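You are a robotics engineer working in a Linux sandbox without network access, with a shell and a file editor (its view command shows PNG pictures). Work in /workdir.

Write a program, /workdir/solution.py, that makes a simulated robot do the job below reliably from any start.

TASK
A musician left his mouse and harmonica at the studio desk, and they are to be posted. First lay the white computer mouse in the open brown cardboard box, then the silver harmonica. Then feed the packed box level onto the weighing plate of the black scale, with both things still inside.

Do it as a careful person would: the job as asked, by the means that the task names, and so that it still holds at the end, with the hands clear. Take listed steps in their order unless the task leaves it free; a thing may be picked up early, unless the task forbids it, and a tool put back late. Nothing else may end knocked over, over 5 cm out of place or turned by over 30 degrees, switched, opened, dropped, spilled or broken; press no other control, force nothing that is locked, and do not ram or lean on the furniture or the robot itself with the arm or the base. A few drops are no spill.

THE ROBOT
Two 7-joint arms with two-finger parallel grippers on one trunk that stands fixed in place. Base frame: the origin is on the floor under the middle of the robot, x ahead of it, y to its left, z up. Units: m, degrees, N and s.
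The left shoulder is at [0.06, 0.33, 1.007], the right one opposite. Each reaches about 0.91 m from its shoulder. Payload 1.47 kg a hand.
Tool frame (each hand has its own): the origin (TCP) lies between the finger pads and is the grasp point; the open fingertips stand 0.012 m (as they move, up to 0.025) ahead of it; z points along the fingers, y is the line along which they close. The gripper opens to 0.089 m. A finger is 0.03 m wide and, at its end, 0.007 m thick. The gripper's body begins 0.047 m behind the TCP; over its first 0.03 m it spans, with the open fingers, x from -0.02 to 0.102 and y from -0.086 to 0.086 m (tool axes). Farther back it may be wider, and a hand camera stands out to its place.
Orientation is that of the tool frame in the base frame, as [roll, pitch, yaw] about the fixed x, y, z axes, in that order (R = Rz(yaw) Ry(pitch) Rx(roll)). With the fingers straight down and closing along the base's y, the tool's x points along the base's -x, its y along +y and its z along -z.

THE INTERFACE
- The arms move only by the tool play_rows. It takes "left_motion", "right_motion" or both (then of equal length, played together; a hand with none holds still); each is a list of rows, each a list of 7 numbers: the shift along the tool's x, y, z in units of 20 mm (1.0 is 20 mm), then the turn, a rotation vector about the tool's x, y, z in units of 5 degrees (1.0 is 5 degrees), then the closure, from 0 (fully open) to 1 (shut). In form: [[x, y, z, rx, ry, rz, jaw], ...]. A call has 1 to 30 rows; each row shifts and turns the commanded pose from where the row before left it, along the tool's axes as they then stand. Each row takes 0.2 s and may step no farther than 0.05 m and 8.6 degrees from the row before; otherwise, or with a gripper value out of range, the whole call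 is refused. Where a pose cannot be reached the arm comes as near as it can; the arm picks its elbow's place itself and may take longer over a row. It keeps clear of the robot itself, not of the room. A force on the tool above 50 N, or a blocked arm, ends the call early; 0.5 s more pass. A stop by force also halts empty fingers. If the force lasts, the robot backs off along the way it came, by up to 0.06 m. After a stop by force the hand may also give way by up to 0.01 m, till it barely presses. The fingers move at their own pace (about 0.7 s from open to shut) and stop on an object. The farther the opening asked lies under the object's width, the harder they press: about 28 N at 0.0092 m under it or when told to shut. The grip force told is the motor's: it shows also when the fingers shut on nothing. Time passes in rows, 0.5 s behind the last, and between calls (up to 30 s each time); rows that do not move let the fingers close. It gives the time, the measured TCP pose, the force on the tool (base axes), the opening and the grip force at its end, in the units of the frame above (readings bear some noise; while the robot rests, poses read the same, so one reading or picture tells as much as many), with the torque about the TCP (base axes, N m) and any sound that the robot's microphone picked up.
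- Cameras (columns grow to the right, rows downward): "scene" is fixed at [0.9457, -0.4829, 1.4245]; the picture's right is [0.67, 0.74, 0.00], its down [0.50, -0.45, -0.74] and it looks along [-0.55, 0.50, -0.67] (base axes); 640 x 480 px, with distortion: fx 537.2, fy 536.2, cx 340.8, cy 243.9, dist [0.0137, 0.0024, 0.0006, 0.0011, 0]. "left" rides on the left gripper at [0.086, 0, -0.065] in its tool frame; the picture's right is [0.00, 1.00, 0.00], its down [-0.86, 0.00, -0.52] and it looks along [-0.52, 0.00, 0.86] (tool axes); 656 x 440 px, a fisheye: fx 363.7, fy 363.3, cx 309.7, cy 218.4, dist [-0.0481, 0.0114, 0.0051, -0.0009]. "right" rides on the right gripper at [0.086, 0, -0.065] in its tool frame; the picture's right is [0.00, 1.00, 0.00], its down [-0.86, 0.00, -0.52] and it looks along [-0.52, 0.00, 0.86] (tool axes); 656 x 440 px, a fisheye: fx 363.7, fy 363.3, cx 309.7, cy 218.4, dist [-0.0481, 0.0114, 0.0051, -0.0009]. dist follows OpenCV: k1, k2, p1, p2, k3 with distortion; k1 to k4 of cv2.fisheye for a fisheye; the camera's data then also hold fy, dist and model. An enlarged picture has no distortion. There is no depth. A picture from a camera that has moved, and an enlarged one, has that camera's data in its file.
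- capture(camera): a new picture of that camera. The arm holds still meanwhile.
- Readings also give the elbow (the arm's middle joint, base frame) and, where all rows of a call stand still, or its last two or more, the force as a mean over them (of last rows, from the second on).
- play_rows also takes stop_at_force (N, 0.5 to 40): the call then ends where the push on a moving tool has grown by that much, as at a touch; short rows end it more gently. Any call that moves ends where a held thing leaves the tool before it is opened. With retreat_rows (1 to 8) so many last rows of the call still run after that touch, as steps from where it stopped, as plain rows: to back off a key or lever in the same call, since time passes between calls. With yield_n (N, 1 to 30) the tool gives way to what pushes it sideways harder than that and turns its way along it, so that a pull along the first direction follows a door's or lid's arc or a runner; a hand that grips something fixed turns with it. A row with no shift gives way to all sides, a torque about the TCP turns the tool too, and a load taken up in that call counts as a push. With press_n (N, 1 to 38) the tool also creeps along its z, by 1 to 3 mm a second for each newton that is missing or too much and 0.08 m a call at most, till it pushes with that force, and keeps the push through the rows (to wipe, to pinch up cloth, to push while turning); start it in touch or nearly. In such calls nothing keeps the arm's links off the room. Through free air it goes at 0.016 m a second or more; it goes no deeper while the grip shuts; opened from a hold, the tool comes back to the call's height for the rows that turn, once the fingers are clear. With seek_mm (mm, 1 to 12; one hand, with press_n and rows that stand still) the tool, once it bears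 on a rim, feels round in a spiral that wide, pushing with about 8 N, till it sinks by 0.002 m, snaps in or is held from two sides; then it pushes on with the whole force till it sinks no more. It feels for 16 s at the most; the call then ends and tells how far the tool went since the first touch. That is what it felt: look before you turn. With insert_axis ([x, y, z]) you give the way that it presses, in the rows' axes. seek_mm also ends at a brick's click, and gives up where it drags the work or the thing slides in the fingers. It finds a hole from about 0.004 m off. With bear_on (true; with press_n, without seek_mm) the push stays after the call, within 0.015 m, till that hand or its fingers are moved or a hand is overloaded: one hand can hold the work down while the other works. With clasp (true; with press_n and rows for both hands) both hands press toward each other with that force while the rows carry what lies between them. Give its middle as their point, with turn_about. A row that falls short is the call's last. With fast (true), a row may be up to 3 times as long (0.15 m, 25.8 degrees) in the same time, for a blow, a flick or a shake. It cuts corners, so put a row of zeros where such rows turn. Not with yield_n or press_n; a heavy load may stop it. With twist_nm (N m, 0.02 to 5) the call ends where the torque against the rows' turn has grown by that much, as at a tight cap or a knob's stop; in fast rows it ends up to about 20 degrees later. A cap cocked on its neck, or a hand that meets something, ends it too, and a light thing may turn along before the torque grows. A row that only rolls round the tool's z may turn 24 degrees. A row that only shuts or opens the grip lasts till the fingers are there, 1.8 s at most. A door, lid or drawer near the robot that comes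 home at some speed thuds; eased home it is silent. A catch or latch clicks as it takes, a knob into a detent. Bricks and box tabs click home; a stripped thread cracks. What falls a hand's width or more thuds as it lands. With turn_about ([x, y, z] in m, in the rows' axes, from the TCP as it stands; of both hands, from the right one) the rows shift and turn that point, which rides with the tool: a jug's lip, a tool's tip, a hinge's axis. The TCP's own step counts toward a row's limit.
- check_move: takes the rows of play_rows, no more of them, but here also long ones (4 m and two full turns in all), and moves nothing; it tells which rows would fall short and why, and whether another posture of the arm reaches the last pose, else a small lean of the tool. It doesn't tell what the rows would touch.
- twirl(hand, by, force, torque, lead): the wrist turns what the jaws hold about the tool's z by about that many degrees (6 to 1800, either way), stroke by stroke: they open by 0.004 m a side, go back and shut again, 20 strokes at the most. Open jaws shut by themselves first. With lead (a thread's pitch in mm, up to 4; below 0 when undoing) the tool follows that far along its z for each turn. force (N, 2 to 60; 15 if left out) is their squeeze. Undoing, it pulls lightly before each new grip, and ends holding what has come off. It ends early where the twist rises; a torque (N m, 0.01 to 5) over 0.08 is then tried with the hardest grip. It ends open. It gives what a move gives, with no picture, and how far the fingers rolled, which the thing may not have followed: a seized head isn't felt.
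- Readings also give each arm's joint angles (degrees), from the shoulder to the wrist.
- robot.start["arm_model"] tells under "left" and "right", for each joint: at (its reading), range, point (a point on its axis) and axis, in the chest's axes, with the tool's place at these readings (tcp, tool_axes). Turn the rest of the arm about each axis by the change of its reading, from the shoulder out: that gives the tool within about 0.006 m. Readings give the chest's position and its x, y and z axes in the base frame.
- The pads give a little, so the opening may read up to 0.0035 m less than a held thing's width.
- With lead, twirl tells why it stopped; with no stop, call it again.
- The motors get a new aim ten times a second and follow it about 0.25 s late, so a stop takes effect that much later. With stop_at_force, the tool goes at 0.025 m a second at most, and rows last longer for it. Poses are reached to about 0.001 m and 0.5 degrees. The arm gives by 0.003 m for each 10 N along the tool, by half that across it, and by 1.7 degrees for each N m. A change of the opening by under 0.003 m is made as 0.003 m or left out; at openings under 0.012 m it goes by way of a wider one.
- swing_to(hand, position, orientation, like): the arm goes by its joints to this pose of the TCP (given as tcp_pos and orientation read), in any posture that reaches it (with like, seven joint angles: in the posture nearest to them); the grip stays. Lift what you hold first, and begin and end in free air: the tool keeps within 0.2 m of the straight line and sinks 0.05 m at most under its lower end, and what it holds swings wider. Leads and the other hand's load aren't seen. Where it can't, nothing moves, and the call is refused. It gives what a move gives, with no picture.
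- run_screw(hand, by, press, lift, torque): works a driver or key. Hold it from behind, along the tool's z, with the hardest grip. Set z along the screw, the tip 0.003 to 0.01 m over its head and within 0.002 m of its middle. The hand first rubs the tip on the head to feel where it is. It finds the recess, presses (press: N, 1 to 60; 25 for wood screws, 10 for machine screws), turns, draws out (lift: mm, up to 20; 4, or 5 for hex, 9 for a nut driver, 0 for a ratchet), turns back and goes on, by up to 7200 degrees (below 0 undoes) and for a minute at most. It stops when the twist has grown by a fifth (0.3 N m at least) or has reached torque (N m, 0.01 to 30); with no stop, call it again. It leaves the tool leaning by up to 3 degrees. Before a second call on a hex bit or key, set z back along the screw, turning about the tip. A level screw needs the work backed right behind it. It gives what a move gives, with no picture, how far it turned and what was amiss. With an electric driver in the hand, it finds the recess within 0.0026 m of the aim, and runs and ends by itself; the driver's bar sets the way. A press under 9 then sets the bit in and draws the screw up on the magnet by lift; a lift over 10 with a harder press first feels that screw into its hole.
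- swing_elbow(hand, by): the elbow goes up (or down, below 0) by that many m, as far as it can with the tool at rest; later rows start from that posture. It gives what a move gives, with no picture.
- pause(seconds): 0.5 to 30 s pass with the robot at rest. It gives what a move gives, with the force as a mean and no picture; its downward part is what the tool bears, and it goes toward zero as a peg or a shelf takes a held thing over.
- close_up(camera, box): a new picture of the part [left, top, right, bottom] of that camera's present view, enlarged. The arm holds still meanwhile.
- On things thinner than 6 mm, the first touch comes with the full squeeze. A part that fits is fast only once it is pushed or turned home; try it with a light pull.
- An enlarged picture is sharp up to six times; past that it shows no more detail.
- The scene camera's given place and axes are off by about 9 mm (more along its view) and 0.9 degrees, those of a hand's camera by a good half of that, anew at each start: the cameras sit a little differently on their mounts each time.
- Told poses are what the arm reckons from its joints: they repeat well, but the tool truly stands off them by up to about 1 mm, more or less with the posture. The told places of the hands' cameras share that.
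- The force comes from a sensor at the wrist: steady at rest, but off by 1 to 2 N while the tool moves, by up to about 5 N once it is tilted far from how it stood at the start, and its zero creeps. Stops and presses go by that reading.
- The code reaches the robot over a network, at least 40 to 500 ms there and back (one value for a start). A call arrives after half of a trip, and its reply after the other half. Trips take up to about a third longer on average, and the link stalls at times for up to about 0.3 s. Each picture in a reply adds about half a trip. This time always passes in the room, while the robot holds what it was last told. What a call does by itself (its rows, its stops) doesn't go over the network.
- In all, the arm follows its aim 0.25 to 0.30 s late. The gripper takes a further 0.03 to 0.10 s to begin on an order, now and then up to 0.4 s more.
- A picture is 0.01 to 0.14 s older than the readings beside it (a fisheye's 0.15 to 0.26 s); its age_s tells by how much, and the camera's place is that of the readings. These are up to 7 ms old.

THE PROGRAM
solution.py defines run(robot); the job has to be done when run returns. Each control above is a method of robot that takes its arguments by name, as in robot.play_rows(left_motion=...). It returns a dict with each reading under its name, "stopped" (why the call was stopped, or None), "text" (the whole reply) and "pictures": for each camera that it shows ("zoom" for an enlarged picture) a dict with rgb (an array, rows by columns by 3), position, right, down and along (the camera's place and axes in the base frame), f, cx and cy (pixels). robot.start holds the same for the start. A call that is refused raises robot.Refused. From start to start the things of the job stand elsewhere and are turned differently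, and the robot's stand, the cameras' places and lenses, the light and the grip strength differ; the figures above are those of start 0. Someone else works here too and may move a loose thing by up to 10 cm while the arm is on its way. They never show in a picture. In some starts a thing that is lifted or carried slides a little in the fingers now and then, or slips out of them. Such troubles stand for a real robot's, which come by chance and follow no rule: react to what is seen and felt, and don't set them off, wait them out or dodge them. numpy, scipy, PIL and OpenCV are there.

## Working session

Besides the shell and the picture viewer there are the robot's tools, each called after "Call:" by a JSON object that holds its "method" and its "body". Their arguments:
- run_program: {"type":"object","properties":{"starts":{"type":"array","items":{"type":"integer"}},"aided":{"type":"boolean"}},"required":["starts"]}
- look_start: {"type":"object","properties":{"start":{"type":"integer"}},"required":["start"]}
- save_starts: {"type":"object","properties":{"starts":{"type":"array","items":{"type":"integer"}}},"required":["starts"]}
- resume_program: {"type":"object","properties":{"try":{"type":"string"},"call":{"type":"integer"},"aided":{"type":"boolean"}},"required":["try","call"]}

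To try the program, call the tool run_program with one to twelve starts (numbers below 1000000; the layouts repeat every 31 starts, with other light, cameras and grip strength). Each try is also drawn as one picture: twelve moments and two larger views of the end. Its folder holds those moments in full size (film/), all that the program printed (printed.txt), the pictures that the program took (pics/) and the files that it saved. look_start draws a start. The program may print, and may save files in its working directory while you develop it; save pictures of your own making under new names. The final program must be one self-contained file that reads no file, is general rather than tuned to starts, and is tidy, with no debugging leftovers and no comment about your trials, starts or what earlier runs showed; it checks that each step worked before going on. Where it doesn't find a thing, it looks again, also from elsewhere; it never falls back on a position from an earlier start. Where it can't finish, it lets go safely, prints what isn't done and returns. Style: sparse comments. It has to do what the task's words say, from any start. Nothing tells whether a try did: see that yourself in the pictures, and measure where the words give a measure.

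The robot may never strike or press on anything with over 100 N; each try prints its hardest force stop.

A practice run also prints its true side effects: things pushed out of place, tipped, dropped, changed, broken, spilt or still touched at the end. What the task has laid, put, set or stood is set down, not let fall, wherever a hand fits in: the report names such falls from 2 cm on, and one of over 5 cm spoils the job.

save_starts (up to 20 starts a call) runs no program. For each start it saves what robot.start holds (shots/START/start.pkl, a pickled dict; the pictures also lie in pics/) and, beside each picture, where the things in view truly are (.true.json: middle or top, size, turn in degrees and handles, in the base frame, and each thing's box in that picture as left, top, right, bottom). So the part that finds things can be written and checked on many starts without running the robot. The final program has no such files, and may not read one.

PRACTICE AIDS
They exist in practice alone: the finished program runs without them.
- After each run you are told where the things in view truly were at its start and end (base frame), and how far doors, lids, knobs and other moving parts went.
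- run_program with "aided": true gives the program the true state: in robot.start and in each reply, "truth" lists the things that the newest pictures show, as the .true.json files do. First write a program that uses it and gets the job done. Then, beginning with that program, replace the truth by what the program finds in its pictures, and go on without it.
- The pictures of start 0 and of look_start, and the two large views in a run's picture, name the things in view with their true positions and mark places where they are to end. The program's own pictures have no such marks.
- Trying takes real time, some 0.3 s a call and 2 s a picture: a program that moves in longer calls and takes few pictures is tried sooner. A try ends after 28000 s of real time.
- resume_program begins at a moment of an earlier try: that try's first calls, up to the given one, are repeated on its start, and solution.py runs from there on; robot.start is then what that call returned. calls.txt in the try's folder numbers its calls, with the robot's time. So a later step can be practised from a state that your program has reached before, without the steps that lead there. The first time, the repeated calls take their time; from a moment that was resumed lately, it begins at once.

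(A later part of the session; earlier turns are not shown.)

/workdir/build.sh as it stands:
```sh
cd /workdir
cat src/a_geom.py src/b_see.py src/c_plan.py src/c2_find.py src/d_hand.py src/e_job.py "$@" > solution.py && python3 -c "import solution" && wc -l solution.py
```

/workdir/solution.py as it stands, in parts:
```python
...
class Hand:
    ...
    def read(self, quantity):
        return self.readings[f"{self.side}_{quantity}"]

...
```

```bash
cd /workdir && cat src/c_plan.py src/c2_find.py
```

```text
# ---------------------------------------------------------------- planning

OPENING = {"mouse": 0.078, "harmonica": 0.042, "box": 0.024}
HELD_WIDTH = {"mouse": 0.059, "harmonica": 0.025, "box": CARD}
SQUEEZE = {"mouse": 0.046, "harmonica": 0.008, "box": 0.0}
GRIPPED_WIDTH = {"mouse": (0.051, 0.066), "harmonica": (0.014, 0.032), "box": (0.001, 0.008)}
FLOOR_GAP = {"mouse": 0.007, "harmonica": 0.004, "box": 0.009}
CARRY_HEIGHT = {"mouse": DESK + 0.053, "harmonica": DESK + 0.053, "box": DESK + 0.04}
HAND_POINTS = {name: hand_points(OPENING[name], HELD_WIDTH[name]) for name in OPENING}
SHUT_HAND = hand_points(0.0, 0.0)
BODY_POINTS = {name: body_points(name) for name in OPENING}
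OVER_RIM = DESK + SIZE["box"][2] + 0.007
TRAVEL_HEIGHT = 0.98
HOVER = 0.09
LONGEST_STRETCH = 0.636
LEAST_ROOM = 0.003
first = itemgetter(0)


def from_shoulder(side, point):
    return point - (0.06, 0.33 * SIDE[side], 1.007)


def bearing(side, pose):
    x, y, _ = from_shoulder(side, pose[:3])
    return np.degrees(np.arctan2(y, x))


def unwound(side, pose):
    """The same pose with the yaw that twists the wrist least."""
    ahead = bearing(side, pose)
    return pose_at(pose[:3], ahead + wrap(pose[3] - ahead), pose[4:])


def stretch(side, pose):
    """The distance from the shoulder to the wrist."""
    up = axes(pose)[:, 2]
    arm = from_shoulder(side, pose[:3] + 0.247 * up)
    return np.hypot(arm @ up, np.linalg.norm(np.cross(arm, up)) - 0.076)


def raised(side, pose, height):
    """The pose brought up to a height, and drawn in if the arm would not reach it there."""
    pose = shifted(pose, (0, 0, max(height - pose[2], 0)))
    inward = -from_shoulder(side, pose[:3]) * (1, 1, 0)
    for _ in range(40):
        if stretch(side, pose) > LONGEST_STRETCH:
            pose = shifted(pose, 0.004 * unit(inward))
    return pose


def approach(side, grasp, thing):
    """The way from the height of travel to a grasp, ending square to the thing's top."""
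    up = axes(thing)[:, 2] if tilt(thing) < 45 else np.array([0, 0, 1])
    hover = raised(side, shifted(grasp, HOVER * up), grasp[2] + HOVER)
    return [raised(side, hover, TRAVEL_HEIGHT), hover, shifted(grasp, 0.05 * up), grasp]


def strain(side, pose):
    reach, twist = stretch(side, pose), abs(pose[3] - bearing(side, pose))
    if reach > LONGEST_STRETCH or twist > 172 or tilt(pose) > 40:
        return np.inf
    return 25 * max(reach - 0.6, 0) + max(twist - 140, 0) / 30 + max(tilt(pose) - 27, 0) / 10


def crowding(free, ample=0.02):
    return np.inf if free < LEAST_ROOM else 5 * max(1 - free / ample, 0) ** 2


def along(waypoints, step, turn):
    """Poses that lead through the waypoints in steps no larger than these."""
    poses = [waypoints[0]]
    for a, b in zip(waypoints, waypoints[1:]):
        span = max(np.linalg.norm((b - a)[:3]) / step, np.linalg.norm((b - a)[3:]) / turn)
        poses += list(np.linspace(a, b, int(span) + 2)[1:])
    return np.array(poses)


def viewpoint(side, place, target):
    """The hand pose at a place from which its camera faces the target."""
    away = np.subtract(place, target)
    slant = np.degrees(np.arctan2(np.hypot(*away[:2]) + 0.086, away[2] + 0.065)) - 31
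    upright = unwound(side, pose_at(place, np.degrees(np.arctan2(away[1], away[0]))))
    return compose(upright, pose_at((0, 0, 0), 0, (0, np.clip(slant, -10, 25))))


def grips(name):
    """Hand poses in the thing's frame, each with the cost of choosing it."""
    if name == "box":
        length, width = np.subtract(SIZE["box"][:2], CARD) / 2
        spots = [(u, s * width, 0, abs(u) * 20) for u in (-0.024, -0.012, 0, 0.012, 0.024)
                 for s in (1, -1)]
        spots += [(s * length, v, 90, 1.5 + abs(v) * 20) for v in (-0.02, 0, 0.02)
                  for s in (1, -1)]
        leans = [(0, 0), (0, 12), (0, -12)]
    else:
        reach = (0.012,) if name == "mouse" else (0.012, 0.024, 0.033)
        spots = [(u, 0, 0, (u / 0.022) ** 2) for u in (0, *reach, *np.negative(reach))]
        leans = list(product((0,) if name == "mouse" else (0, 12, -12), (0, 12, -12, 24, -24)))
    pads = np.vstack(finger_parts(HELD_WIDTH[name])[::2])
    options = []
    for (x, y, yaw, cost), flip, (roll, pitch) in product(spots, (0, 180), leans):
        turned = compose(pose_at((x, y, 0), yaw + flip), pose_at((0, 0, 0), 0, (roll, pitch)))
        tips = to_world(turned, (0, 0, -0.015)) - turned[:3]
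        lift = FLOOR_GAP[name] - to_world(turned, pads)[:, 2].min()
        options.append((shifted(turned, (-tips[0], -tips[1], lift)),
                        cost + (pitch / 20) ** 2 + abs(roll) / 6))
    return options


GRIPS = {name: grips(name) for name in OPENING}


def kind_of(name, side, grip):
    return name, side, round(grip[3] / 90) % 4


class Block:
    """An upright prism with rounded corners, as an obstacle."""

    def __init__(self, pose, length, width, height, radius=0.0):
        self.origin, self.frame = pose[:3], axes(pose)
        self.core = np.array([length, width]) / 2 - radius
        self.height, self.radius = height, radius

    def distance(self, points):
        x, y, z = np.moveaxis((points - self.origin) @ self.frame, -1, 0)
        x, y, z = np.abs(x) - self.core[0], np.abs(y) - self.core[1], z - self.height
        side = np.hypot(x.clip(0), y.clip(0)) + np.maximum(x, y).clip(None, 0) - self.radius
        return np.hypot(side.clip(0), z.clip(0)) + np.maximum(side, z).clip(None, 0)


def room(points, blocks):
    return min(block.distance(points).min() for block in blocks)


def over(pose, name, frame, margin=0.0):
    """Whether a pose's origin lies within the outline of the named thing."""
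    return bool(np.all(np.abs(to_local(frame, pose[:3])[:2])
                       < np.divide(SIZE[name][:2], 2) + margin))


@dataclass
class Hold:
    side: str
    grip: np.ndarray
    cost: float


@dataclass
class Carry:
    hold: Hold
    route: list
    end: np.ndarray


class Layout:
    """What is known of the desk, and the moves that fit into it."""

    def __init__(self):
        self.things = {}
        self.back = None
        self.back_end = -1.0
        self.clutter = []
        self.attempts = Counter()

    def fixtures(self):
        """The equipment along the back with its shelf and controls, and what stands before it."""
        spans = [(self.back - 0.01, 2.0, self.back_end, 2.0, 1.0),
                 (self.back + 0.065, 2.0, -2.0, 2.0, 1.0)]
        spans += [(x0, x1, y0 - 0.004, y1 + 0.004, 0.165) for x0, x1, y0, y1 in self.clutter]
        return [Block(pose_at(((x0 + x1) / 2, (y0 + y1) / 2, DESK)), x1 - x0, y1 - y0, height)
                for x0, x1, y0, y1, height in spans]

    def blocks(self, *without):
        found = self.fixtures()
        for name, pose in self.things.items():
            if name in without:
                continue
            if name != "box":
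                found.append(Block(pose, *SIZE[name]))
                continue
            length, width, height, _ = SIZE["box"]
            for s in (0.5, -0.5):
                found += [Block(compose(pose, pose_at((s * (length - CARD), 0, 0))),
                                CARD, width, height),
                          Block(compose(pose, pose_at((0, s * (width - CARD), 0))),
                                length, CARD, height)]
        return found

    def resting(self, name, pose):
        """The pose brought down on whatever lies under its middle."""
        for base, height in (("box", CARD), ("scale", SIZE["scale"][2])):
            frame = self.things.get(base)
            if name not in (base, "scale") and frame is not None and over(pose, base, frame):
                local = relative(frame, pose)
                return compose(frame, pose_at((*local[:2], height), local[3]))
        return pose_at((*pose[:2], DESK), pose[3])

    def perched(self, name, pose):
        """Whether a small thing is caught on something or stands on edge."""
        return name in ITEMS and pose[2] > self.resting(name, pose)[2] + 0.014

    def in_box(self, name):
        if name not in self.things or "box" not in self.things:
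            return False
        corners = to_local(self.things["box"], to_world(self.things[name], BODY_POINTS[name]))
        return bool(np.all(np.abs(corners) < np.multiply(SIZE["box"][:3], (0.5, 0.5, 1.1)) + 0.004))

    def move(self, name, pose):
        """Note a thing's new pose; what lies in it goes along."""
        for item in self.load(name)[1:]:
            self.things[item] = compose(pose, relative(self.things[name], self.things[item]))
        self.things[name] = pose

    def box_on_plate(self):
        if "box" not in self.things or "scale" not in self.things:
            return False
        local = relative(self.things["scale"], self.things["box"])
        return (gap(local, np.array(PLATE)) < 0.016 and abs(wrap(local[3] - 90, 180)) < 15
                and tilt(local) < 3)

    def goals(self, name):
        """Where the thing is to go. The box lies across the scale, clear of its button."""
        if name == "box":
            return [compose(self.things["scale"], pose_at(PLATE, yaw)) for yaw in (90, -90)]
        places = (0.028, -0.028) if name == "mouse" else (0.044, -0.044, 0.0)
        slots = [pose_at((u, 0, CARD), yaw) for u in places for yaw in (90, -90)]
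        if name == "harmonica":
            slots += [pose_at((0, v, CARD), yaw) for v in (0.03, -0.03) for yaw in (0, 180)]
        blocks = self.blocks(name)
        poses = [compose(self.things["box"], slot) for slot in slots]
        return [pose for pose in poses if room(to_world(pose, BODY_POINTS[name]), blocks) > 0.005]

    def spots_around(self, name):
        """Free places at and near the thing's own, the nearest first."""
        pose, blocks = self.things[name], self.blocks(*self.load(name))
        turns = np.radians(np.arange(0, 360, 22.5))
        ring = np.c_[np.cos(turns), np.sin(turns), 0 * turns]
        shifts = [np.zeros(3)] + [r * way for r in (0.025, 0.045, 0.07, 0.1) for way in ring]
        spots = [self.resting(name, shifted(pose, shift)) for shift in shifts]
        return [spot for spot in spots if spot[0] > self.back - DESK_DEPTH
                and room(to_world(spot, BODY_POINTS[name]), blocks) > 0.004]

    def load(self, name):
        return (name, *filter(self.in_box, ITEMS)) if name == "box" else (name,)

    def tries(self, name):
        return sum(count for kind, count in self.attempts.items() if kind[0] == name)

    def holds(self, name, pose):
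        """The ways to take the thing at this pose, the best and least tried first."""
        blocks, found = self.blocks(name), []
        higher = max(0.008 - FLOOR_GAP[name], 0) * self.perched(name, pose)
        for grip, cost in GRIPS[name]:
            grip = shifted(grip, (0, 0, higher))
            grasp = compose(pose, grip)
            efforts = {side: strain(side, unwound(side, grasp))
                       + 0.3 * self.attempts[kind_of(name, side, grip)] ** 2 for side in HANDS}
            points = to_world(grasp, HAND_POINTS[name])
            if min(efforts.values()) < np.inf and points[:, 2].min() > DESK:
                cost += crowding(room(points, blocks))
                found += [Hold(side, grip, cost + effort) for side, effort in efforts.items()]
        return sorted((hold for hold in found if hold.cost < np.inf), key=lambda hold: hold.cost)

    def deliveries(self, name, hold, start, goals):
        """The hand poses that set the thing down at these goals, each with its cost."""
        blocks = self.blocks(*self.load(name))
        for goal in goals:
            end = compose(goal, hold.grip)
            end[3] = start[3] + wrap(end[3] - start[3])
            cost = strain(hold.side, end) + abs(end[3] - start[3]) / 120 + 4 * gap(start, end)
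            if cost < np.inf:
                cost += crowding(room(to_world(end, HAND_POINTS[name]), blocks))
            yield cost, end

    def carry_route(self, name, hold, start, end):
        """The cost and the waypoints of a carry that passes low over everything."""
        blocks, held = self.blocks(*self.load(name)), inverse(hold.grip)
        body = to_world(held, BODY_POINTS[name])
        points = np.vstack([HAND_POINTS[name], body])
        best = (np.inf, None)
        for extra, corner, turned in product((0, 0.015, 0.035), (0.5, 0, 1), (0.5, 0, 1)):
            cost = 80 * extra + 0.1 * (corner != 0.5) + 0.1 * (turned != 0.5)
            if cost >= best[0]:
                continue
            height = CARRY_HEIGHT[name] + extra
            a, b = (shifted(pose, (0, 0, max(height - to_world(pose, body)[:, 2].min(), 0)))
                    for pose in (start, end))
            route = [a, a + (b - a) * (corner, 1 - corner, 0.5, turned, turned, turned), b]
            poses = along(route, 0.015, 6)
            if max(stretch(hold.side, pose) for pose in poses) < LONGEST_STRETCH + 0.008:
                cost += crowding(room(to_world(poses, points), blocks), 0.012)
                best = min(best, (cost, route), key=first)
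        return best

    def plan_carry(self, name, options):
        """The cheapest of these (cost, hold, start, end) with its route, or None."""
        least, best = np.inf, None
        for cost, hold, start, end in sorted(options, key=first)[:14]:
            if cost < least:
                extra, route = self.carry_route(name, hold, start, end)
                if cost + extra < least:
                    least, best = cost + extra, Carry(hold, route, end)
        return best

    def plan_transfer(self, name):
        """The best way to take the thing and bring it to its goal, or None."""
        pose, goals, blocks, options = self.things[name], self.goals(name), self.blocks(name), []
        for hold in self.holds(name, pose)[:24]:
            start = unwound(hold.side, compose(pose, hold.grip))
            way_in = along(approach(hold.side, start, pose), 0.03, 6)
            if room(to_world(way_in, HAND_POINTS[name]), blocks) >= LEAST_ROOM:
                options += [(hold.cost + cost, hold, start, end)
                            for cost, end in self.deliveries(name, hold, start, goals)]
        return self.plan_carry(name, options)

    def plan_delivery(self, name, hold, start, goals):
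        return self.plan_carry(name, [(cost, hold, start, end)
                                      for cost, end in self.deliveries(name, hold, start, goals)])

    def plan_drag(self, name):
        """A hand pose on the thing's top and a shift that brings it into the open, or None."""
        pose, blocks, body = self.things[name], self.blocks(name), BODY_POINTS[name]
        tightest = min(room(to_world(pose, body), blocks), LEAST_ROOM) - 0.001
        options = []
        for spot in self.spots_around(name):
            if gap(spot, pose) > 0 and room(to_world(along([pose, spot], 0.01, 6), body),
                                            blocks) > tightest:
                options += [(hold.cost + 15 * gap(spot, pose), spot[:3] - pose[:3])
                            for hold in self.holds(name, spot)[:1]]
        for _, shift in sorted(options, key=first)[:6]:
            cost, side, touch = min(self.touches(name, shift), key=first)
            if cost < np.inf:
                return side, touch, shift
        return None

    def plan_topple(self, name):
        """A hand pose beside a perched thing and a shift that pushes it down flat, or None."""
        pose, blocks, body = self.things[name], self.blocks(name), BODY_POINTS[name]
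        points = to_world(pose, body)
        top = points[points[:, 2] > min(OVER_RIM, points[:, 2].max()) - 0.004]
        heading = np.degrees(np.arctan2(*axes(pose)[1::-1, 0]))
        options = []
        for turn, side, flip in product((90, -90, 0, 180), HANDS, (90, -90)):
            way = axes(pose_at((0, 0, 0), heading + turn))[:, 0]
            start = top.mean(0) + way * (((top - top.mean(0)) @ way).min() - 0.022)
            start[2] = OVER_RIM + tip_ahead(0)
            touch = unwound(side, pose_at(start, heading + turn + flip))
            path = along([touch, shifted(touch, 0.05 * way)], 0.01, 6)
            landing = self.resting(name, pose_at(points.mean(0) + 0.035 * way, heading))
            cost = (max(strain(side, step) for step in path)
                    + crowding(room(to_world(path, SHUT_HAND), blocks), 0.006)
                    - 200 * min(room(to_world(landing, body), blocks), 0.02)
                    + 100 * max(self.back - DESK_DEPTH - landing[0], 0)
                    + 6 * (tilt(pose) > 45 and turn % 180 == 0))
            options.append((cost, side, touch, 0.05 * way))
        cost, *plan = min(options, key=first)
        return plan if cost < np.inf else None

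    def touches(self, name, shift):
        """Poses of a shut hand with its lowest tip on the thing's top, for a drag by this shift."""
        pose, blocks = self.things[name], self.blocks(name)
        for side, lean, yaw, u in product(HANDS, (0, 15, 25, 35), range(-165, 166, 15),
                                          (0, 0.02, -0.02)):
            ahead = np.radians(bearing(side, pose))
            touch = pose_at((0, 0, 0), np.degrees(ahead) + yaw,
                            (lean * np.sin(ahead), -lean * np.cos(ahead)))
            points = to_world(touch, SHUT_HAND)
            tip = points[points[:, 2] < points[:, 2].min() + 0.001].mean(0)
            touch[:3] = to_world(pose, (u, 0, SIZE[name][2])) - tip
            ends = np.array([touch, shifted(touch, shift)])
            cost = max(strain(side, end) for end in ends) + (lean / 30) ** 2 + 30 * abs(u)
            if cost < np.inf:
                cost += crowding(room(to_world(ends, SHUT_HAND), blocks))
            yield cost, side, touch


# ---------------------------------------------------------------- finding

# The quality of a sighting from which on it is trusted, and below which it is dismissed.
CONVINCING = {"box": 0.6, "scale": 0.6, "mouse": 0.78, "harmonica": 0.78}
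PLAUSIBLE = {"box": 0.38, "scale": 0.4, "mouse": 0.6, "harmonica": 0.55}


class Finder:
    """Finds the things of a layout in pictures.

    A handled thing has been moved by a hand. It counts as fallen until it is set down by feel.
    """

    def __init__(self, layout):
        self.layout = layout
        self.decoys = {name: [] for name in SIZE}
        self.handled = set()
        self.fallen = set()
        self.close_looks = {}

    def note_handled(self, name):
        self.handled.add(name)
        self.fallen.add(name)
        self.close_looks.clear()

    def sharpened(self, name, pose):
        """The pose from an earlier close look, if this one from afar agrees with it."""
        close = self.close_looks.get(name, pose)
        return close if offset(close, pose) < 0.018 and abs(close[2] - pose[2]) < 0.004 else pose

    def models(self, name):
        return (name, "upturned") if name == "harmonica" and name in self.handled else (name,)

    def fit(self, name, model, view, pose):
        resting = self.layout.resting
        sighting = refine(model, [view], resting(name, pose))
        if abs(resting(name, sighting.pose)[2] - sighting.pose[2]) > 0.002:
            sighting = refine(model, [view], resting(name, sighting.pose))
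        if name == "box" and name in self.handled:
            leaning = refine(model, [view], pose, (0.007, 0.007, 0, 2, 5, 5), 12, propped)
            if tilt(leaning.pose) > 3 and leaning.quality > sighting.quality + 0.08:
                return leaning
        return sighting

    def rule_out(self, name):
        if name in ITEMS:
            self.decoys[name].append(self.layout.things[name])

    def handicap(self, name, pose):
        """What counts against a place where the thing cannot be or has been mistaken before."""
        decoys, things, solids = list(self.decoys[name]), self.layout.things, self.layout.fixtures()
        if name == "harmonica" and "scale" in things:
            decoys.append(to_world(things["scale"], DISPLAY))
        if name == "harmonica" and "mouse" in self.handled:
            solids.append(Block(things["mouse"], *SIZE["mouse"]))
        mistaken = any(np.linalg.norm(pose[:3] - decoy[:3]) < 0.015 for decoy in decoys)
        return 0.3 * (mistaken or room(pose[None, :3], solids) < -0.006)

    def merit(self, name, sighting):
        return sighting.quality - self.handicap(name, sighting.pose)

    def rank(self, name, model, view, sighting):
        """Steep views count for more, and a thing is presumed to lie flat and to stay put."""
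        pose, known = sighting.pose, self.layout.things.get(name)
        stayed = known is not None and offset(pose, known) < 0.015
        slant = gap(view.position, pose) / (view.position[2] - DESK)
        return (sighting.score - self.handicap(name, pose) + 0.1 * stayed - 0.06 * slant
                - 0.25 * (model == "upturned"))

    def search(self, name, views, area, models):
        """The best sighting in an area (x0, x1, y0, y1)."""
        known, options = self.layout.things.get(name), []
        heights = [DESK] + [DESK + SIZE["scale"][2]] * (name == "box" and name in self.handled)
        for view, model in product(views, models):
            seeds = [] if known is None else [known]
            for z in heights:
                seeds += scan(model, view, area, z, 3 if name in ITEMS else 2)
            for seed in seeds:
                sighting = self.fit(name, model, view, seed)
                # A part of the box fits in several ways, so the other views have a say.
                support = sum(refine(model, [other], sighting.pose).score
                              for other in views if name == "box" and other is not view)
                options.append((self.rank(name, model, view, sighting) + support, sighting))
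        return max(options, key=first)[1]

    def search_perched(self, name, views, area, flat):
        """A sighting free in height and lean if the views together demand it, else the flat one."""
        layout, box = self.layout, self.layout.things["box"]
        views = [view.aligned("box", box) for view in views]
        seeds = [seed for view in views[:2] for seed in scan(name, view, area, DESK + 0.022, 2)]
        seeds.append(pose_at((*layout.things[name][:2], DESK + 0.035), layout.things[name][3]))
        if name == "mouse":
            seeds += [compose(seed, pose_at((0, 0.013 * sign, 0.01), 0, (75 * sign, 0)))
                      for seed in seeds for sign in (1, -1)]
        fits = [refine(name, views, seed, (0.012, 0.012, 0.012, 10, 25, 25), 12) for seed in seeds]
        best = max(fits, key=lambda fit: self.merit(name, fit) * fit.seen)
        gain = self.merit(name, best) - self.merit(name, refine(name, views, flat.pose))
        points = to_world(best.pose, BODY_POINTS[name])
        outside = Block(box, *SIZE["box"][:2], 1).distance(points)
        across_rim = outside.min() < -0.006 and outside.max() > 0.003
        borne = name == "mouse" or room(points, layout.blocks(name)) < 0.005
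        if not (layout.perched(name, best.pose) and borne and best.quality > 0.45
                and gain > (0.1 if across_rim else 0.28)):
            return flat
        ratings = [rate(name, view, best.pose[None])[:, 0] for view in views]
        return Sighting(best.pose, *max(ratings, key=first))

    def search_near(self, name, views):
        known = self.layout.things[name]
        if len(views) == 1 and self.layout.perched(name, known):
            return refine(name, views, known, (0.005, 0.005, 0, 3, 3, 3))
        area = np.repeat(known[:2], 2) + (-0.13, 0.13, -0.13, 0.13)
        flat = self.search(name, views, area, self.models(name))
        if len(views) > 1 and name in ITEMS and name in self.fallen:
            return self.search_perched(name, views, area, flat)
        return flat

    def search_desk(self, name, views):
        things, back = self.layout.things, self.layout.back
        if name == "scale" and "box" in things:
            views = [view.hiding([to_world(things["box"], BODY_POINTS["box"])]) for view in views]
        near = self.search_near(name, views) if name in things else None
        if near and self.merit(name, near) > CONVINCING[name]:
            return near
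        model = "lone" if name == "harmonica" else name
        far = self.search(name, views, (back - 0.45, back + 0.02, -0.6, 0.6), (model,))
        stays = name in self.handled or near and self.merit(name, near) > PLAUSIBLE[name]
        return near if stays and self.merit(name, far) <= CONVINCING[name] else far
```

```bash
cd /workdir && cat src/d_hand.py src/e_job.py
```

```text
# ---------------------------------------------------------------- moving

class Hand:
    """One arm with its gripper and camera. Both hands share the latest readings."""

    def __init__(self, robot, side, readings):
        self.robot, self.side, self.readings = robot, side, readings
        self.opening = FULL_OPEN
        self.brightest = 0
        self.mount = np.zeros(3)
        self.casts = []
        self.start_pose = self.pose
        self.view_of(robot.start["pictures"][side], self.start_pose)

    def read(self, quantity):
        return self.readings[f"{self.side}_{quantity}"]

    @property
    def pose(self):
        point = np.array(self.read("tcp_pos"), float)
        tool = Rotation.from_euler("xyz", self.read("orientation"), degrees=True).as_matrix()
        yaw = bearing(self.side, point) + SIDE[self.side] * self.read("joint angles")[6]
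        return pose_from(point, tool @ FINGERS_DOWN, yaw)

    def holds(self, name):
        least, most = GRIPPED_WIDTH[name]
        return self.opening < least and least < self.read("gripper_width") < most

    def play(self, poses, **options):
        """Follow the poses; the result tells why the arm stopped early, if it did."""
        tools = axes(poses) @ FINGERS_DOWN
        closure = 1 - self.opening / FULL_OPEN
        rows = [[*(shift @ a / 0.02), *(Rotation.from_matrix(a.T @ b).as_rotvec(degrees=True) / 5),
                 closure] for shift, a, b in zip(np.diff(poses[:, :3], axis=0), tools, tools[1:])]
        for part in np.array_split(rows, (len(rows) + 29) // 30):
            reply = self.robot.play_rows(**{f"{self.side}_motion": part.tolist()}, **options)
            self.readings.update(reply)
            if reply["stopped"]:
                return reply["stopped"]
        return None

    def move(self, *waypoints, step=0.04, turn=8.0, slack=0.005):
        stopped = self.play(along([self.pose, *waypoints], step, turn))
        miss = relative(waypoints[-1], self.pose)
        if stopped or np.linalg.norm(miss[:3]) > slack or np.linalg.norm(miss[3:]) > 600 * slack:
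            raise Setback(f"the {self.side} hand fell short: {stopped or 'out of reach'}")

    def feel(self, target, creep=0.0, force=4.0):
        """Go down until something is touched, creeping over the last stretch."""
        pose = self.pose
        near = shifted(target, (0, 0, np.clip(pose[2] - target[2], 0, creep)))
        poses = np.vstack([along([pose, near], 0.004, 3), along([near, target], 0.0015, 3)[1:]])
        return self.play(poses, stop_at_force=force)

    def carry(self, name, *waypoints):
        try:
            self.move(*waypoints, step=0.02, turn=5.0, slack=0.008)
        finally:
            self.check_hold(name)

    def lower(self, name, end, creep=0.018, force=4.0):
        """Set the held thing down by feel."""
        self.feel(shifted(end, (0, 0, -0.008)), creep, force)
        self.check_hold(name)

    def check_hold(self, name):
        if not self.holds(name):
            raise Setback(f"the {name} slipped out of the fingers")

    def wipe(self, shift):
        """Press down lightly and move along the desk."""
        pose = self.pose
        self.play(along([pose] * 4 + [shifted(pose, shift)], 0.005, 3), press_n=5,
                  insert_axis=(-axes(pose)[2] @ FINGERS_DOWN).tolist())

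    def grip(self, opening):
        self.opening = opening
        self.play(np.array([self.pose] * 2))

    def rise(self, height=TRAVEL_HEIGHT):
        pose = self.pose
        if pose[2] < height - 0.005:
            lifts = [raised(self.side, pose, min(z, height)) for z in (pose[2] + 0.04, height)]
            self.move(*lifts, slack=0.03)

    def travel(self, target, back):
        """Go over everything to a high pose, turning only well in front of the desk's back."""
        self.rise()
        ends = [shifted(pose, (min(back - 0.17 - pose[0], 0), 0, 0))
                for pose in (self.pose, target)]
        self.move(*ends, target, slack=0.03)

    def lift_elbow(self):
        """Bring the elbow up, where the joints have room to both sides."""
        pose, sign = self.pose, SIDE[self.side]
        ahead = bearing(self.side, pose)
        with suppress(self.robot.Refused):
            self.readings.update(self.robot.swing_to(
                hand=self.side, position=self.read("tcp_pos"), orientation=self.read("orientation"),
                like=[-sign * ahead, -30, 0, 120, 0, 90, sign * (pose[3] - ahead)]))

    def view_of(self, picture, pose):
        width = self.read("gripper_width")
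        if width > FULL_OPEN - 0.002:
            self.brightest = np.maximum(self.brightest, picture["rgb"])
            mount = mount_offset({**picture, "rgb": self.brightest}, pose)
            self.mount = self.mount if mount is None else mount
        if pose[2] > TRAVEL_HEIGHT + 0.1:
            self.casts.append(colour_cast(picture))
        view = View(picture, axes(pose) @ self.mount, np.median(self.casts or [0.0], 0))
        return view.hiding([to_world(pose, part) for part in finger_parts(width)])

    def view_of_start(self):
        return self.view_of(self.robot.start["pictures"][self.side], self.start_pose)

    def look(self):
        return self.view_of(self.robot.capture(camera=self.side)["pictures"][self.side], self.pose)


# ---------------------------------------------------------------- the job

STEPS = {"mouse": "lay the mouse in the box", "harmonica": "lay the harmonica in the box",
         "box": "set the packed box on the scale"}
HOME = {side: (0.33, 0.22 * SIDE[side], 1.12) for side in HANDS}
# Places to look from: the hand, its distance from the desk's back, its y and its z.
LOOKOUTS = [("left", 0.33, 0.18, 1.12), ("right", 0.33, -0.17, 1.12)]
MORE_LOOKOUTS = [("right", 0.22, -0.05, 1.05), ("left", 0.22, 0.12, 1.05),
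                 ("right", 0.3, -0.36, 1.08), ("left", 0.3, 0.36, 1.08)]


class Job:
    def __init__(self, robot):
        readings = dict(robot.start)
        self.robot = robot
        self.hands = {side: Hand(robot, side, readings) for side in HANDS}
        self.layout = Layout()
        self.finder = Finder(self.layout)
        self.doubted = set()

    # ------------------------------------------------------------ looking

    def other(self, hand):
        return self.hands["left" if hand.side == "right" else "right"]

    def park(self, hand, work_y, facing=None):
        """Bring a hand out of the way of work at this y, facing a point if one is given."""
        sign = SIDE[hand.side]
        place = np.array([0.32, sign * np.clip(sign * work_y + 0.34, 0.32, 0.6), 1.1])
        pose = pose_at(place, bearing(hand.side, place) - 150 * sign)
        hand.travel(pose if facing is None else viewpoint(hand.side, place, facing),
                    self.layout.back)

    def look_from(self, side, distance, y, z):
        hand, back = self.hands[side], self.layout.back
        if abs(hand.read("joint angles")[2]) > 45:
            hand.travel(unwound(side, pose_at(HOME[side], 180)), back)
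            hand.lift_elbow()
        hand.travel(unwound(side, pose_at((max(back - distance, 0.3), y, z), 180)), back)
        if hand.opening < FULL_OPEN:
            hand.grip(FULL_OPEN)
        return hand.look()

    def size_up_room(self):
        """Draw both hands back, and find the back of the desk from there."""
        views = []
        for hand in self.hands.values():
            hand.rise(1.1)
            home = pose_at(HOME[hand.side], hand.pose[3])
            # Tipped back, the camera has a light ground behind the fingertips that locate it.
            hand.move(compose(home, pose_at((0, 0, 0), 0, (0, -15))), slack=0.05)
            hand.look()
            hand.move(home, slack=0.05)
            views += [hand.look(), hand.view_of_start()]
        for hand in self.hands.values():
            hand.lift_elbow()
        back, length = find_back(views)
        if length < 0.03:
            raise Setback("cannot see how far the desk is free")
        self.layout.back = back

    def survey(self):
        """Find all things afresh, looking from more places while one is in doubt."""
        layout, finder = self.layout, self.finder
        if layout.back is None:
            self.size_up_room()
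        inner_first = sorted(LOOKOUTS, key=lambda at: SIDE[at[0]] * self.hands[at[0]].pose[1])
        views = [self.look_from(*lookout) for lookout in inner_first]
        merits = {}

        def look_for(names):
            for name in names:
                sighting = finder.search_desk(name, views)
                merits[name] = finder.merit(name, sighting)
                if merits[name] > PLAUSIBLE[name]:
                    layout.things[name] = finder.sharpened(name, sighting.pose)

        def below(least):
            return [name for name in merits if merits[name] <= least[name]]

        look_for(("box", "scale"))
        back, length = find_back(views)
        layout.back = back if length > 0.06 and abs(back - layout.back) < 0.04 else layout.back
        layout.back_end = find_back_end(views, layout.back)
        bases = {name: layout.things[name] for name in merits if name not in below(PLAUSIBLE)}
        layout.clutter = find_clutter(views, layout.back, bases)
        look_for(ITEMS)
        for side, *place in MORE_LOOKOUTS:
            if below(CONVINCING):
                self.park(self.other(self.hands[side]), place[1])
                views.append(self.look_from(side, *place))
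                look_for(below(CONVINCING))
        if below(PLAUSIBLE):
            raise Setback("cannot see the " + " or the ".join(below(PLAUSIBLE)))

    def confirm(self, name, hand, load=()):
        """The thing's pose as seen from close above; it has to be about where it was."""
        before = self.layout.things[name]
        sighting = self.finder.search_near(name, [hand.look().hiding(load)])
        if sighting.quality < PLAUSIBLE[name]:
            self.finder.rule_out(name)
            raise Setback(f"the {name} is not where it was")
        sighting.pose[3] = before[3] + wrap(sighting.pose[3] - before[3], 180)
        self.layout.move(name, sighting.pose)
        if name in ITEMS:
            self.finder.close_looks[name] = sighting.pose
        if offset(sighting.pose, before) > (0.025 if self.layout.tries(name) < 3 else 0.05):
            raise Setback(f"the {name} has moved")
        return sighting.pose

    def seems_gone(self, name, view):
        """A last glance from very close, where little shows; it is heeded once in a row."""
        if name in self.doubted:
            self.doubted.remove(name)
            return False
        pose = self.layout.things[name]
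        fits = [refine(model, [view], pose) for model in self.finder.models(name)]
        if all(fit.score < (PLAUSIBLE[name] - 0.08) * fit.seen or gap(fit.pose, pose) > 0.016
               for fit in fits):
            self.doubted.add(name)
        return name in self.doubted

    def confirm_scale(self, hand, load):
        """The held box hides the scale, so the idle hand looks whether it has stayed put."""
        before, watcher = self.layout.things["scale"], self.other(hand)
        self.park(watcher, hand.pose[1], facing=before[:3])
        parts = [*finger_parts(hand.opening), PALM, BACK_BLOCK, CAMERA_MOUNT]
        view = watcher.look().hiding([*load, *(to_world(hand.pose, part) for part in parts)])
        sighting = self.finder.search_near("scale", [view])
        if (gap(sighting.pose, before) > 0.025
                and sighting.quality > max(refine("scale", [view], before).quality + 0.2, 0.6)):
            self.layout.move("scale", sighting.pose)
            raise Setback("the scale has moved")

    # ------------------------------------------------------------ handling

    def close_in(self, name, hand, grasp, opening):
        """Bring the hand to hover over a grasp, and look at the thing again from there."""
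        high, hover = approach(hand.side, grasp, self.layout.things[name])[:2]
        hand.travel(high, self.layout.back)
        hand.grip(opening)
        hand.move(hover, slack=0.01)
        return self.confirm(name, hand)

    def opening_for(self, name, grasp):
        """On a second go the fingers open wider where there is room, to allow for a poor look."""
        for spare in (0.024, 0.012):
            opening = min(OPENING[name] + spare, FULL_OPEN - 0.003)
            points = to_world(grasp, hand_points(opening, HELD_WIDTH[name]))
            if self.layout.tries(name) > 1 and room(points, self.layout.blocks(name)) > 0.008:
                return opening
        return OPENING[name]

    def take(self, name, hold):
        """Grip the thing; the result is the carry that suits the place where it truly lay."""
        hand, layout = self.hands[hold.side], self.layout
        planned = unwound(hand.side, compose(layout.things[name], hold.grip))
        opening = self.opening_for(name, planned)
        grasp = compose(self.close_in(name, hand, planned, opening), hold.grip)
        grasp[3] = planned[3] + wrap(grasp[3] - planned[3])
        if room(to_world(grasp, hand_points(opening, HELD_WIDTH[name])), layout.blocks(name)) < 0:
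            raise Setback(f"there is no room for the fingers at the {name}")
        plan = layout.plan_delivery(name, hold, grasp, layout.goals(name))
        if plan is None:
            raise Setback(f"there is no room to carry the {name} with this grip")
        hand.move(approach(hand.side, grasp, layout.things[name])[2], slack=0.01)
        if hand.feel(grasp) and hand.pose[2] > grasp[2] + 0.005:
            raise Setback(f"the fingers met something on the way to the {name}")
        if self.seems_gone(name, hand.look()):
            raise Setback(f"the {name} does not seem to be between the fingers")
        hand.grip(SQUEEZE[name])
        if not hand.holds(name):
            hand.grip(opening)
            self.finder.rule_out(name)
            raise Setback(f"the fingers missed the {name}")
        self.finder.note_handled(name)
        return plan

    def deliver(self, name, plan):
        hand, layout = self.hands[plan.hold.side], self.layout
        base = "scale" if name == "box" else "box"
        goal = relative(layout.things[base], plan.end)
        hand.carry(name, *plan.route)
        load = [to_world(compose(hand.pose, inverse(plan.hold.grip)), BODY_POINTS[name])]
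        if name == "box":
            self.confirm_scale(hand, load)
        else:
            self.confirm("box", hand, load)
        end = compose(layout.things[base], goal)
        hand.carry(name, pose_at((*end[:2], plan.route[-1][2]), end[3], end[4:]))
        hand.lower(name, end)
        if name == "box" and hand.pose[2] > end[2] + 0.005:
            # A box that sags in the fingers lands on one edge; a firmer push lays it flat.
            hand.lower(name, end, force=10.0)
        if hand.pose[2] > end[2] + 0.02:
            raise Setback(f"the {name} came down on something")
        self.finder.fallen.discard(name)

    def release(self, name, hold):
        """Note where the thing now lies, and open the fingers."""
        hand, layout = self.hands[hold.side], self.layout
        layout.move(name, layout.resting(name, compose(hand.pose, inverse(hold.grip))))
        hand.grip(OPENING[name])

    def put_back(self, name, hold):
        """Set a held thing down on a free place near where it came from."""
        hand, layout = self.hands[hold.side], self.layout
        plan = layout.plan_delivery(name, hold, hand.pose, layout.spots_around(name)[:8])
        with suppress(Setback, self.robot.Refused):
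            if plan:
                hand.carry(name, *plan.route)
        with suppress(Setback):
            pose = hand.pose
            hand.lower(name, shifted(pose, (0, 0, DESK + hold.grip[2] - pose[2])), creep=0.04)

    def transfer(self, name, plan):
        hold, hand, sign = plan.hold, self.hands[plan.hold.side], SIDE[plan.hold.side]
        self.park(self.other(hand), min(plan.route[0][1], plan.end[1], key=lambda y: sign * y))
        self.layout.attempts[kind_of(name, hold.side, hold.grip)] += 1
        plan = self.take(name, hold)
        try:
            self.deliver(name, plan)
        except (Setback, self.robot.Refused):
            if hand.holds(name):
                self.put_back(name, hold)
            raise
        finally:
            self.release(name, hold)

    def nudge(self, name):
        """With the fingertips, push a perched thing over or slide a hemmed-in one into the open."""
        layout, before = self.layout, self.layout.things[name]
        perched = layout.perched(name, before)
        plan = layout.plan_topple(name) if perched else layout.plan_drag(name)
        if plan is None:
            raise Setback(f"there is no way to get at the {name}")
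        side, touch, shift = plan
        hand = self.hands[side]
        self.park(self.other(hand), touch[1])
        touch = shifted(touch, self.close_in(name, hand, touch, 0.04)[:3] - before[:3])
        hand.grip(0.0)
        hand.move(shifted(touch, (0, 0, 0.03)), slack=0.01)
        if perched:
            if hand.feel(touch):
                raise Setback(f"the fingers met something beside the {name}")
            hand.feel(shifted(touch, shift))
            self.finder.rule_out(name)
        elif hand.feel(shifted(touch, (0, 0, -0.008)), creep=0.02, force=3.0):
            hand.wipe(shift)
        else:
            raise Setback(f"the fingers missed the {name}")
        self.finder.note_handled(name)
        layout.things[name] = shifted(layout.things[name], shift)

    # ------------------------------------------------------------ deciding

    def left_to_do(self):
        todo = [name for name in ITEMS if not self.layout.in_box(name)]
        return todo + ["box"] if todo or not self.layout.box_on_plate() else []

    def next_step(self):
        """Take the next step; the result tells whether there was one."""
        todo, layout = self.left_to_do(), self.layout
        for name in STEPS:
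            # What fell into its place is set down once more, properly, if the fingers fit.
            wanted = name in todo or name in self.finder.fallen and layout.tries(name) < 3
            plan = layout.plan_transfer(name) if wanted else None
            if plan:
                self.transfer(name, plan)
            elif name not in todo:
                self.finder.fallen.discard(name)
                continue
            elif name in ITEMS:
                self.nudge(name)
            else:
                raise Setback("there is no room to carry the box")
            return True
        return False

    def work(self):
        """Do the job; the result lists the steps that are not done."""
        for _ in range(16):
            try:
                for hand in self.hands.values():
                    hand.rise()
                self.survey()
                if not self.next_step():
                    return []
            except (Setback, self.robot.Refused) as trouble:
                print(f"Looking again: {trouble}.")
        for hand in self.hands.values():
            with suppress(Setback, self.robot.Refused):
                hand.rise()
        return self.left_to_do()


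def run(robot):
    undone = Job(robot).work()
    print("Not done: " + "; ".join(STEPS[name] for name in undone) if undone else "Done.")
```

```bash
cd /workdir && sh build.sh && awk 'length > 100 {print FILENAME": "FNR}' solution.py; python3 -m pyflakes solution.py 2>&1 | head; grep -n -i "truth\|open(\|pickle\|imwrite\|start [0-9]\|trial\|debug" solution.py; python3 - <<'E'
import ast,re
s=open('solution.py').read()
t=ast.parse(s)
names=set()
for n in ast.walk(t):
    if isinstance(n,(ast.FunctionDef,ast.ClassDef)): names.add(n.name)
for n in t.body:
    if isinstance(n,ast.Assign):
        for x in n.targets:
            if isinstance(x,ast.Name): names.add(x.id)
    if isinstance(n,(ast.Import,ast.ImportFrom)):
        for a in n.names: names.add(a.asname or a.name)
for n in sorted(names):
    if len(re.findall(r'\b'+re.escape(n)+r'\b',s))<2: print('unused',n)
E
md5sum solution.py
```

```text
1412 solution.py
python3.13: No module named pyflakes
unused TARE_BUTTON
21e3e1b82886656d67d0e8732fc1a8c1  solution.py
```

```bash
cd /workdir && sed -i '/^TARE_BUTTON/d' src/a_geom.py && sh build.sh && md5sum solution.py && cp solution.py v/final_a.py
```

```text
1411 solution.py
7c83ae25ec19a968518c9637df94a2a6  solution.py
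```

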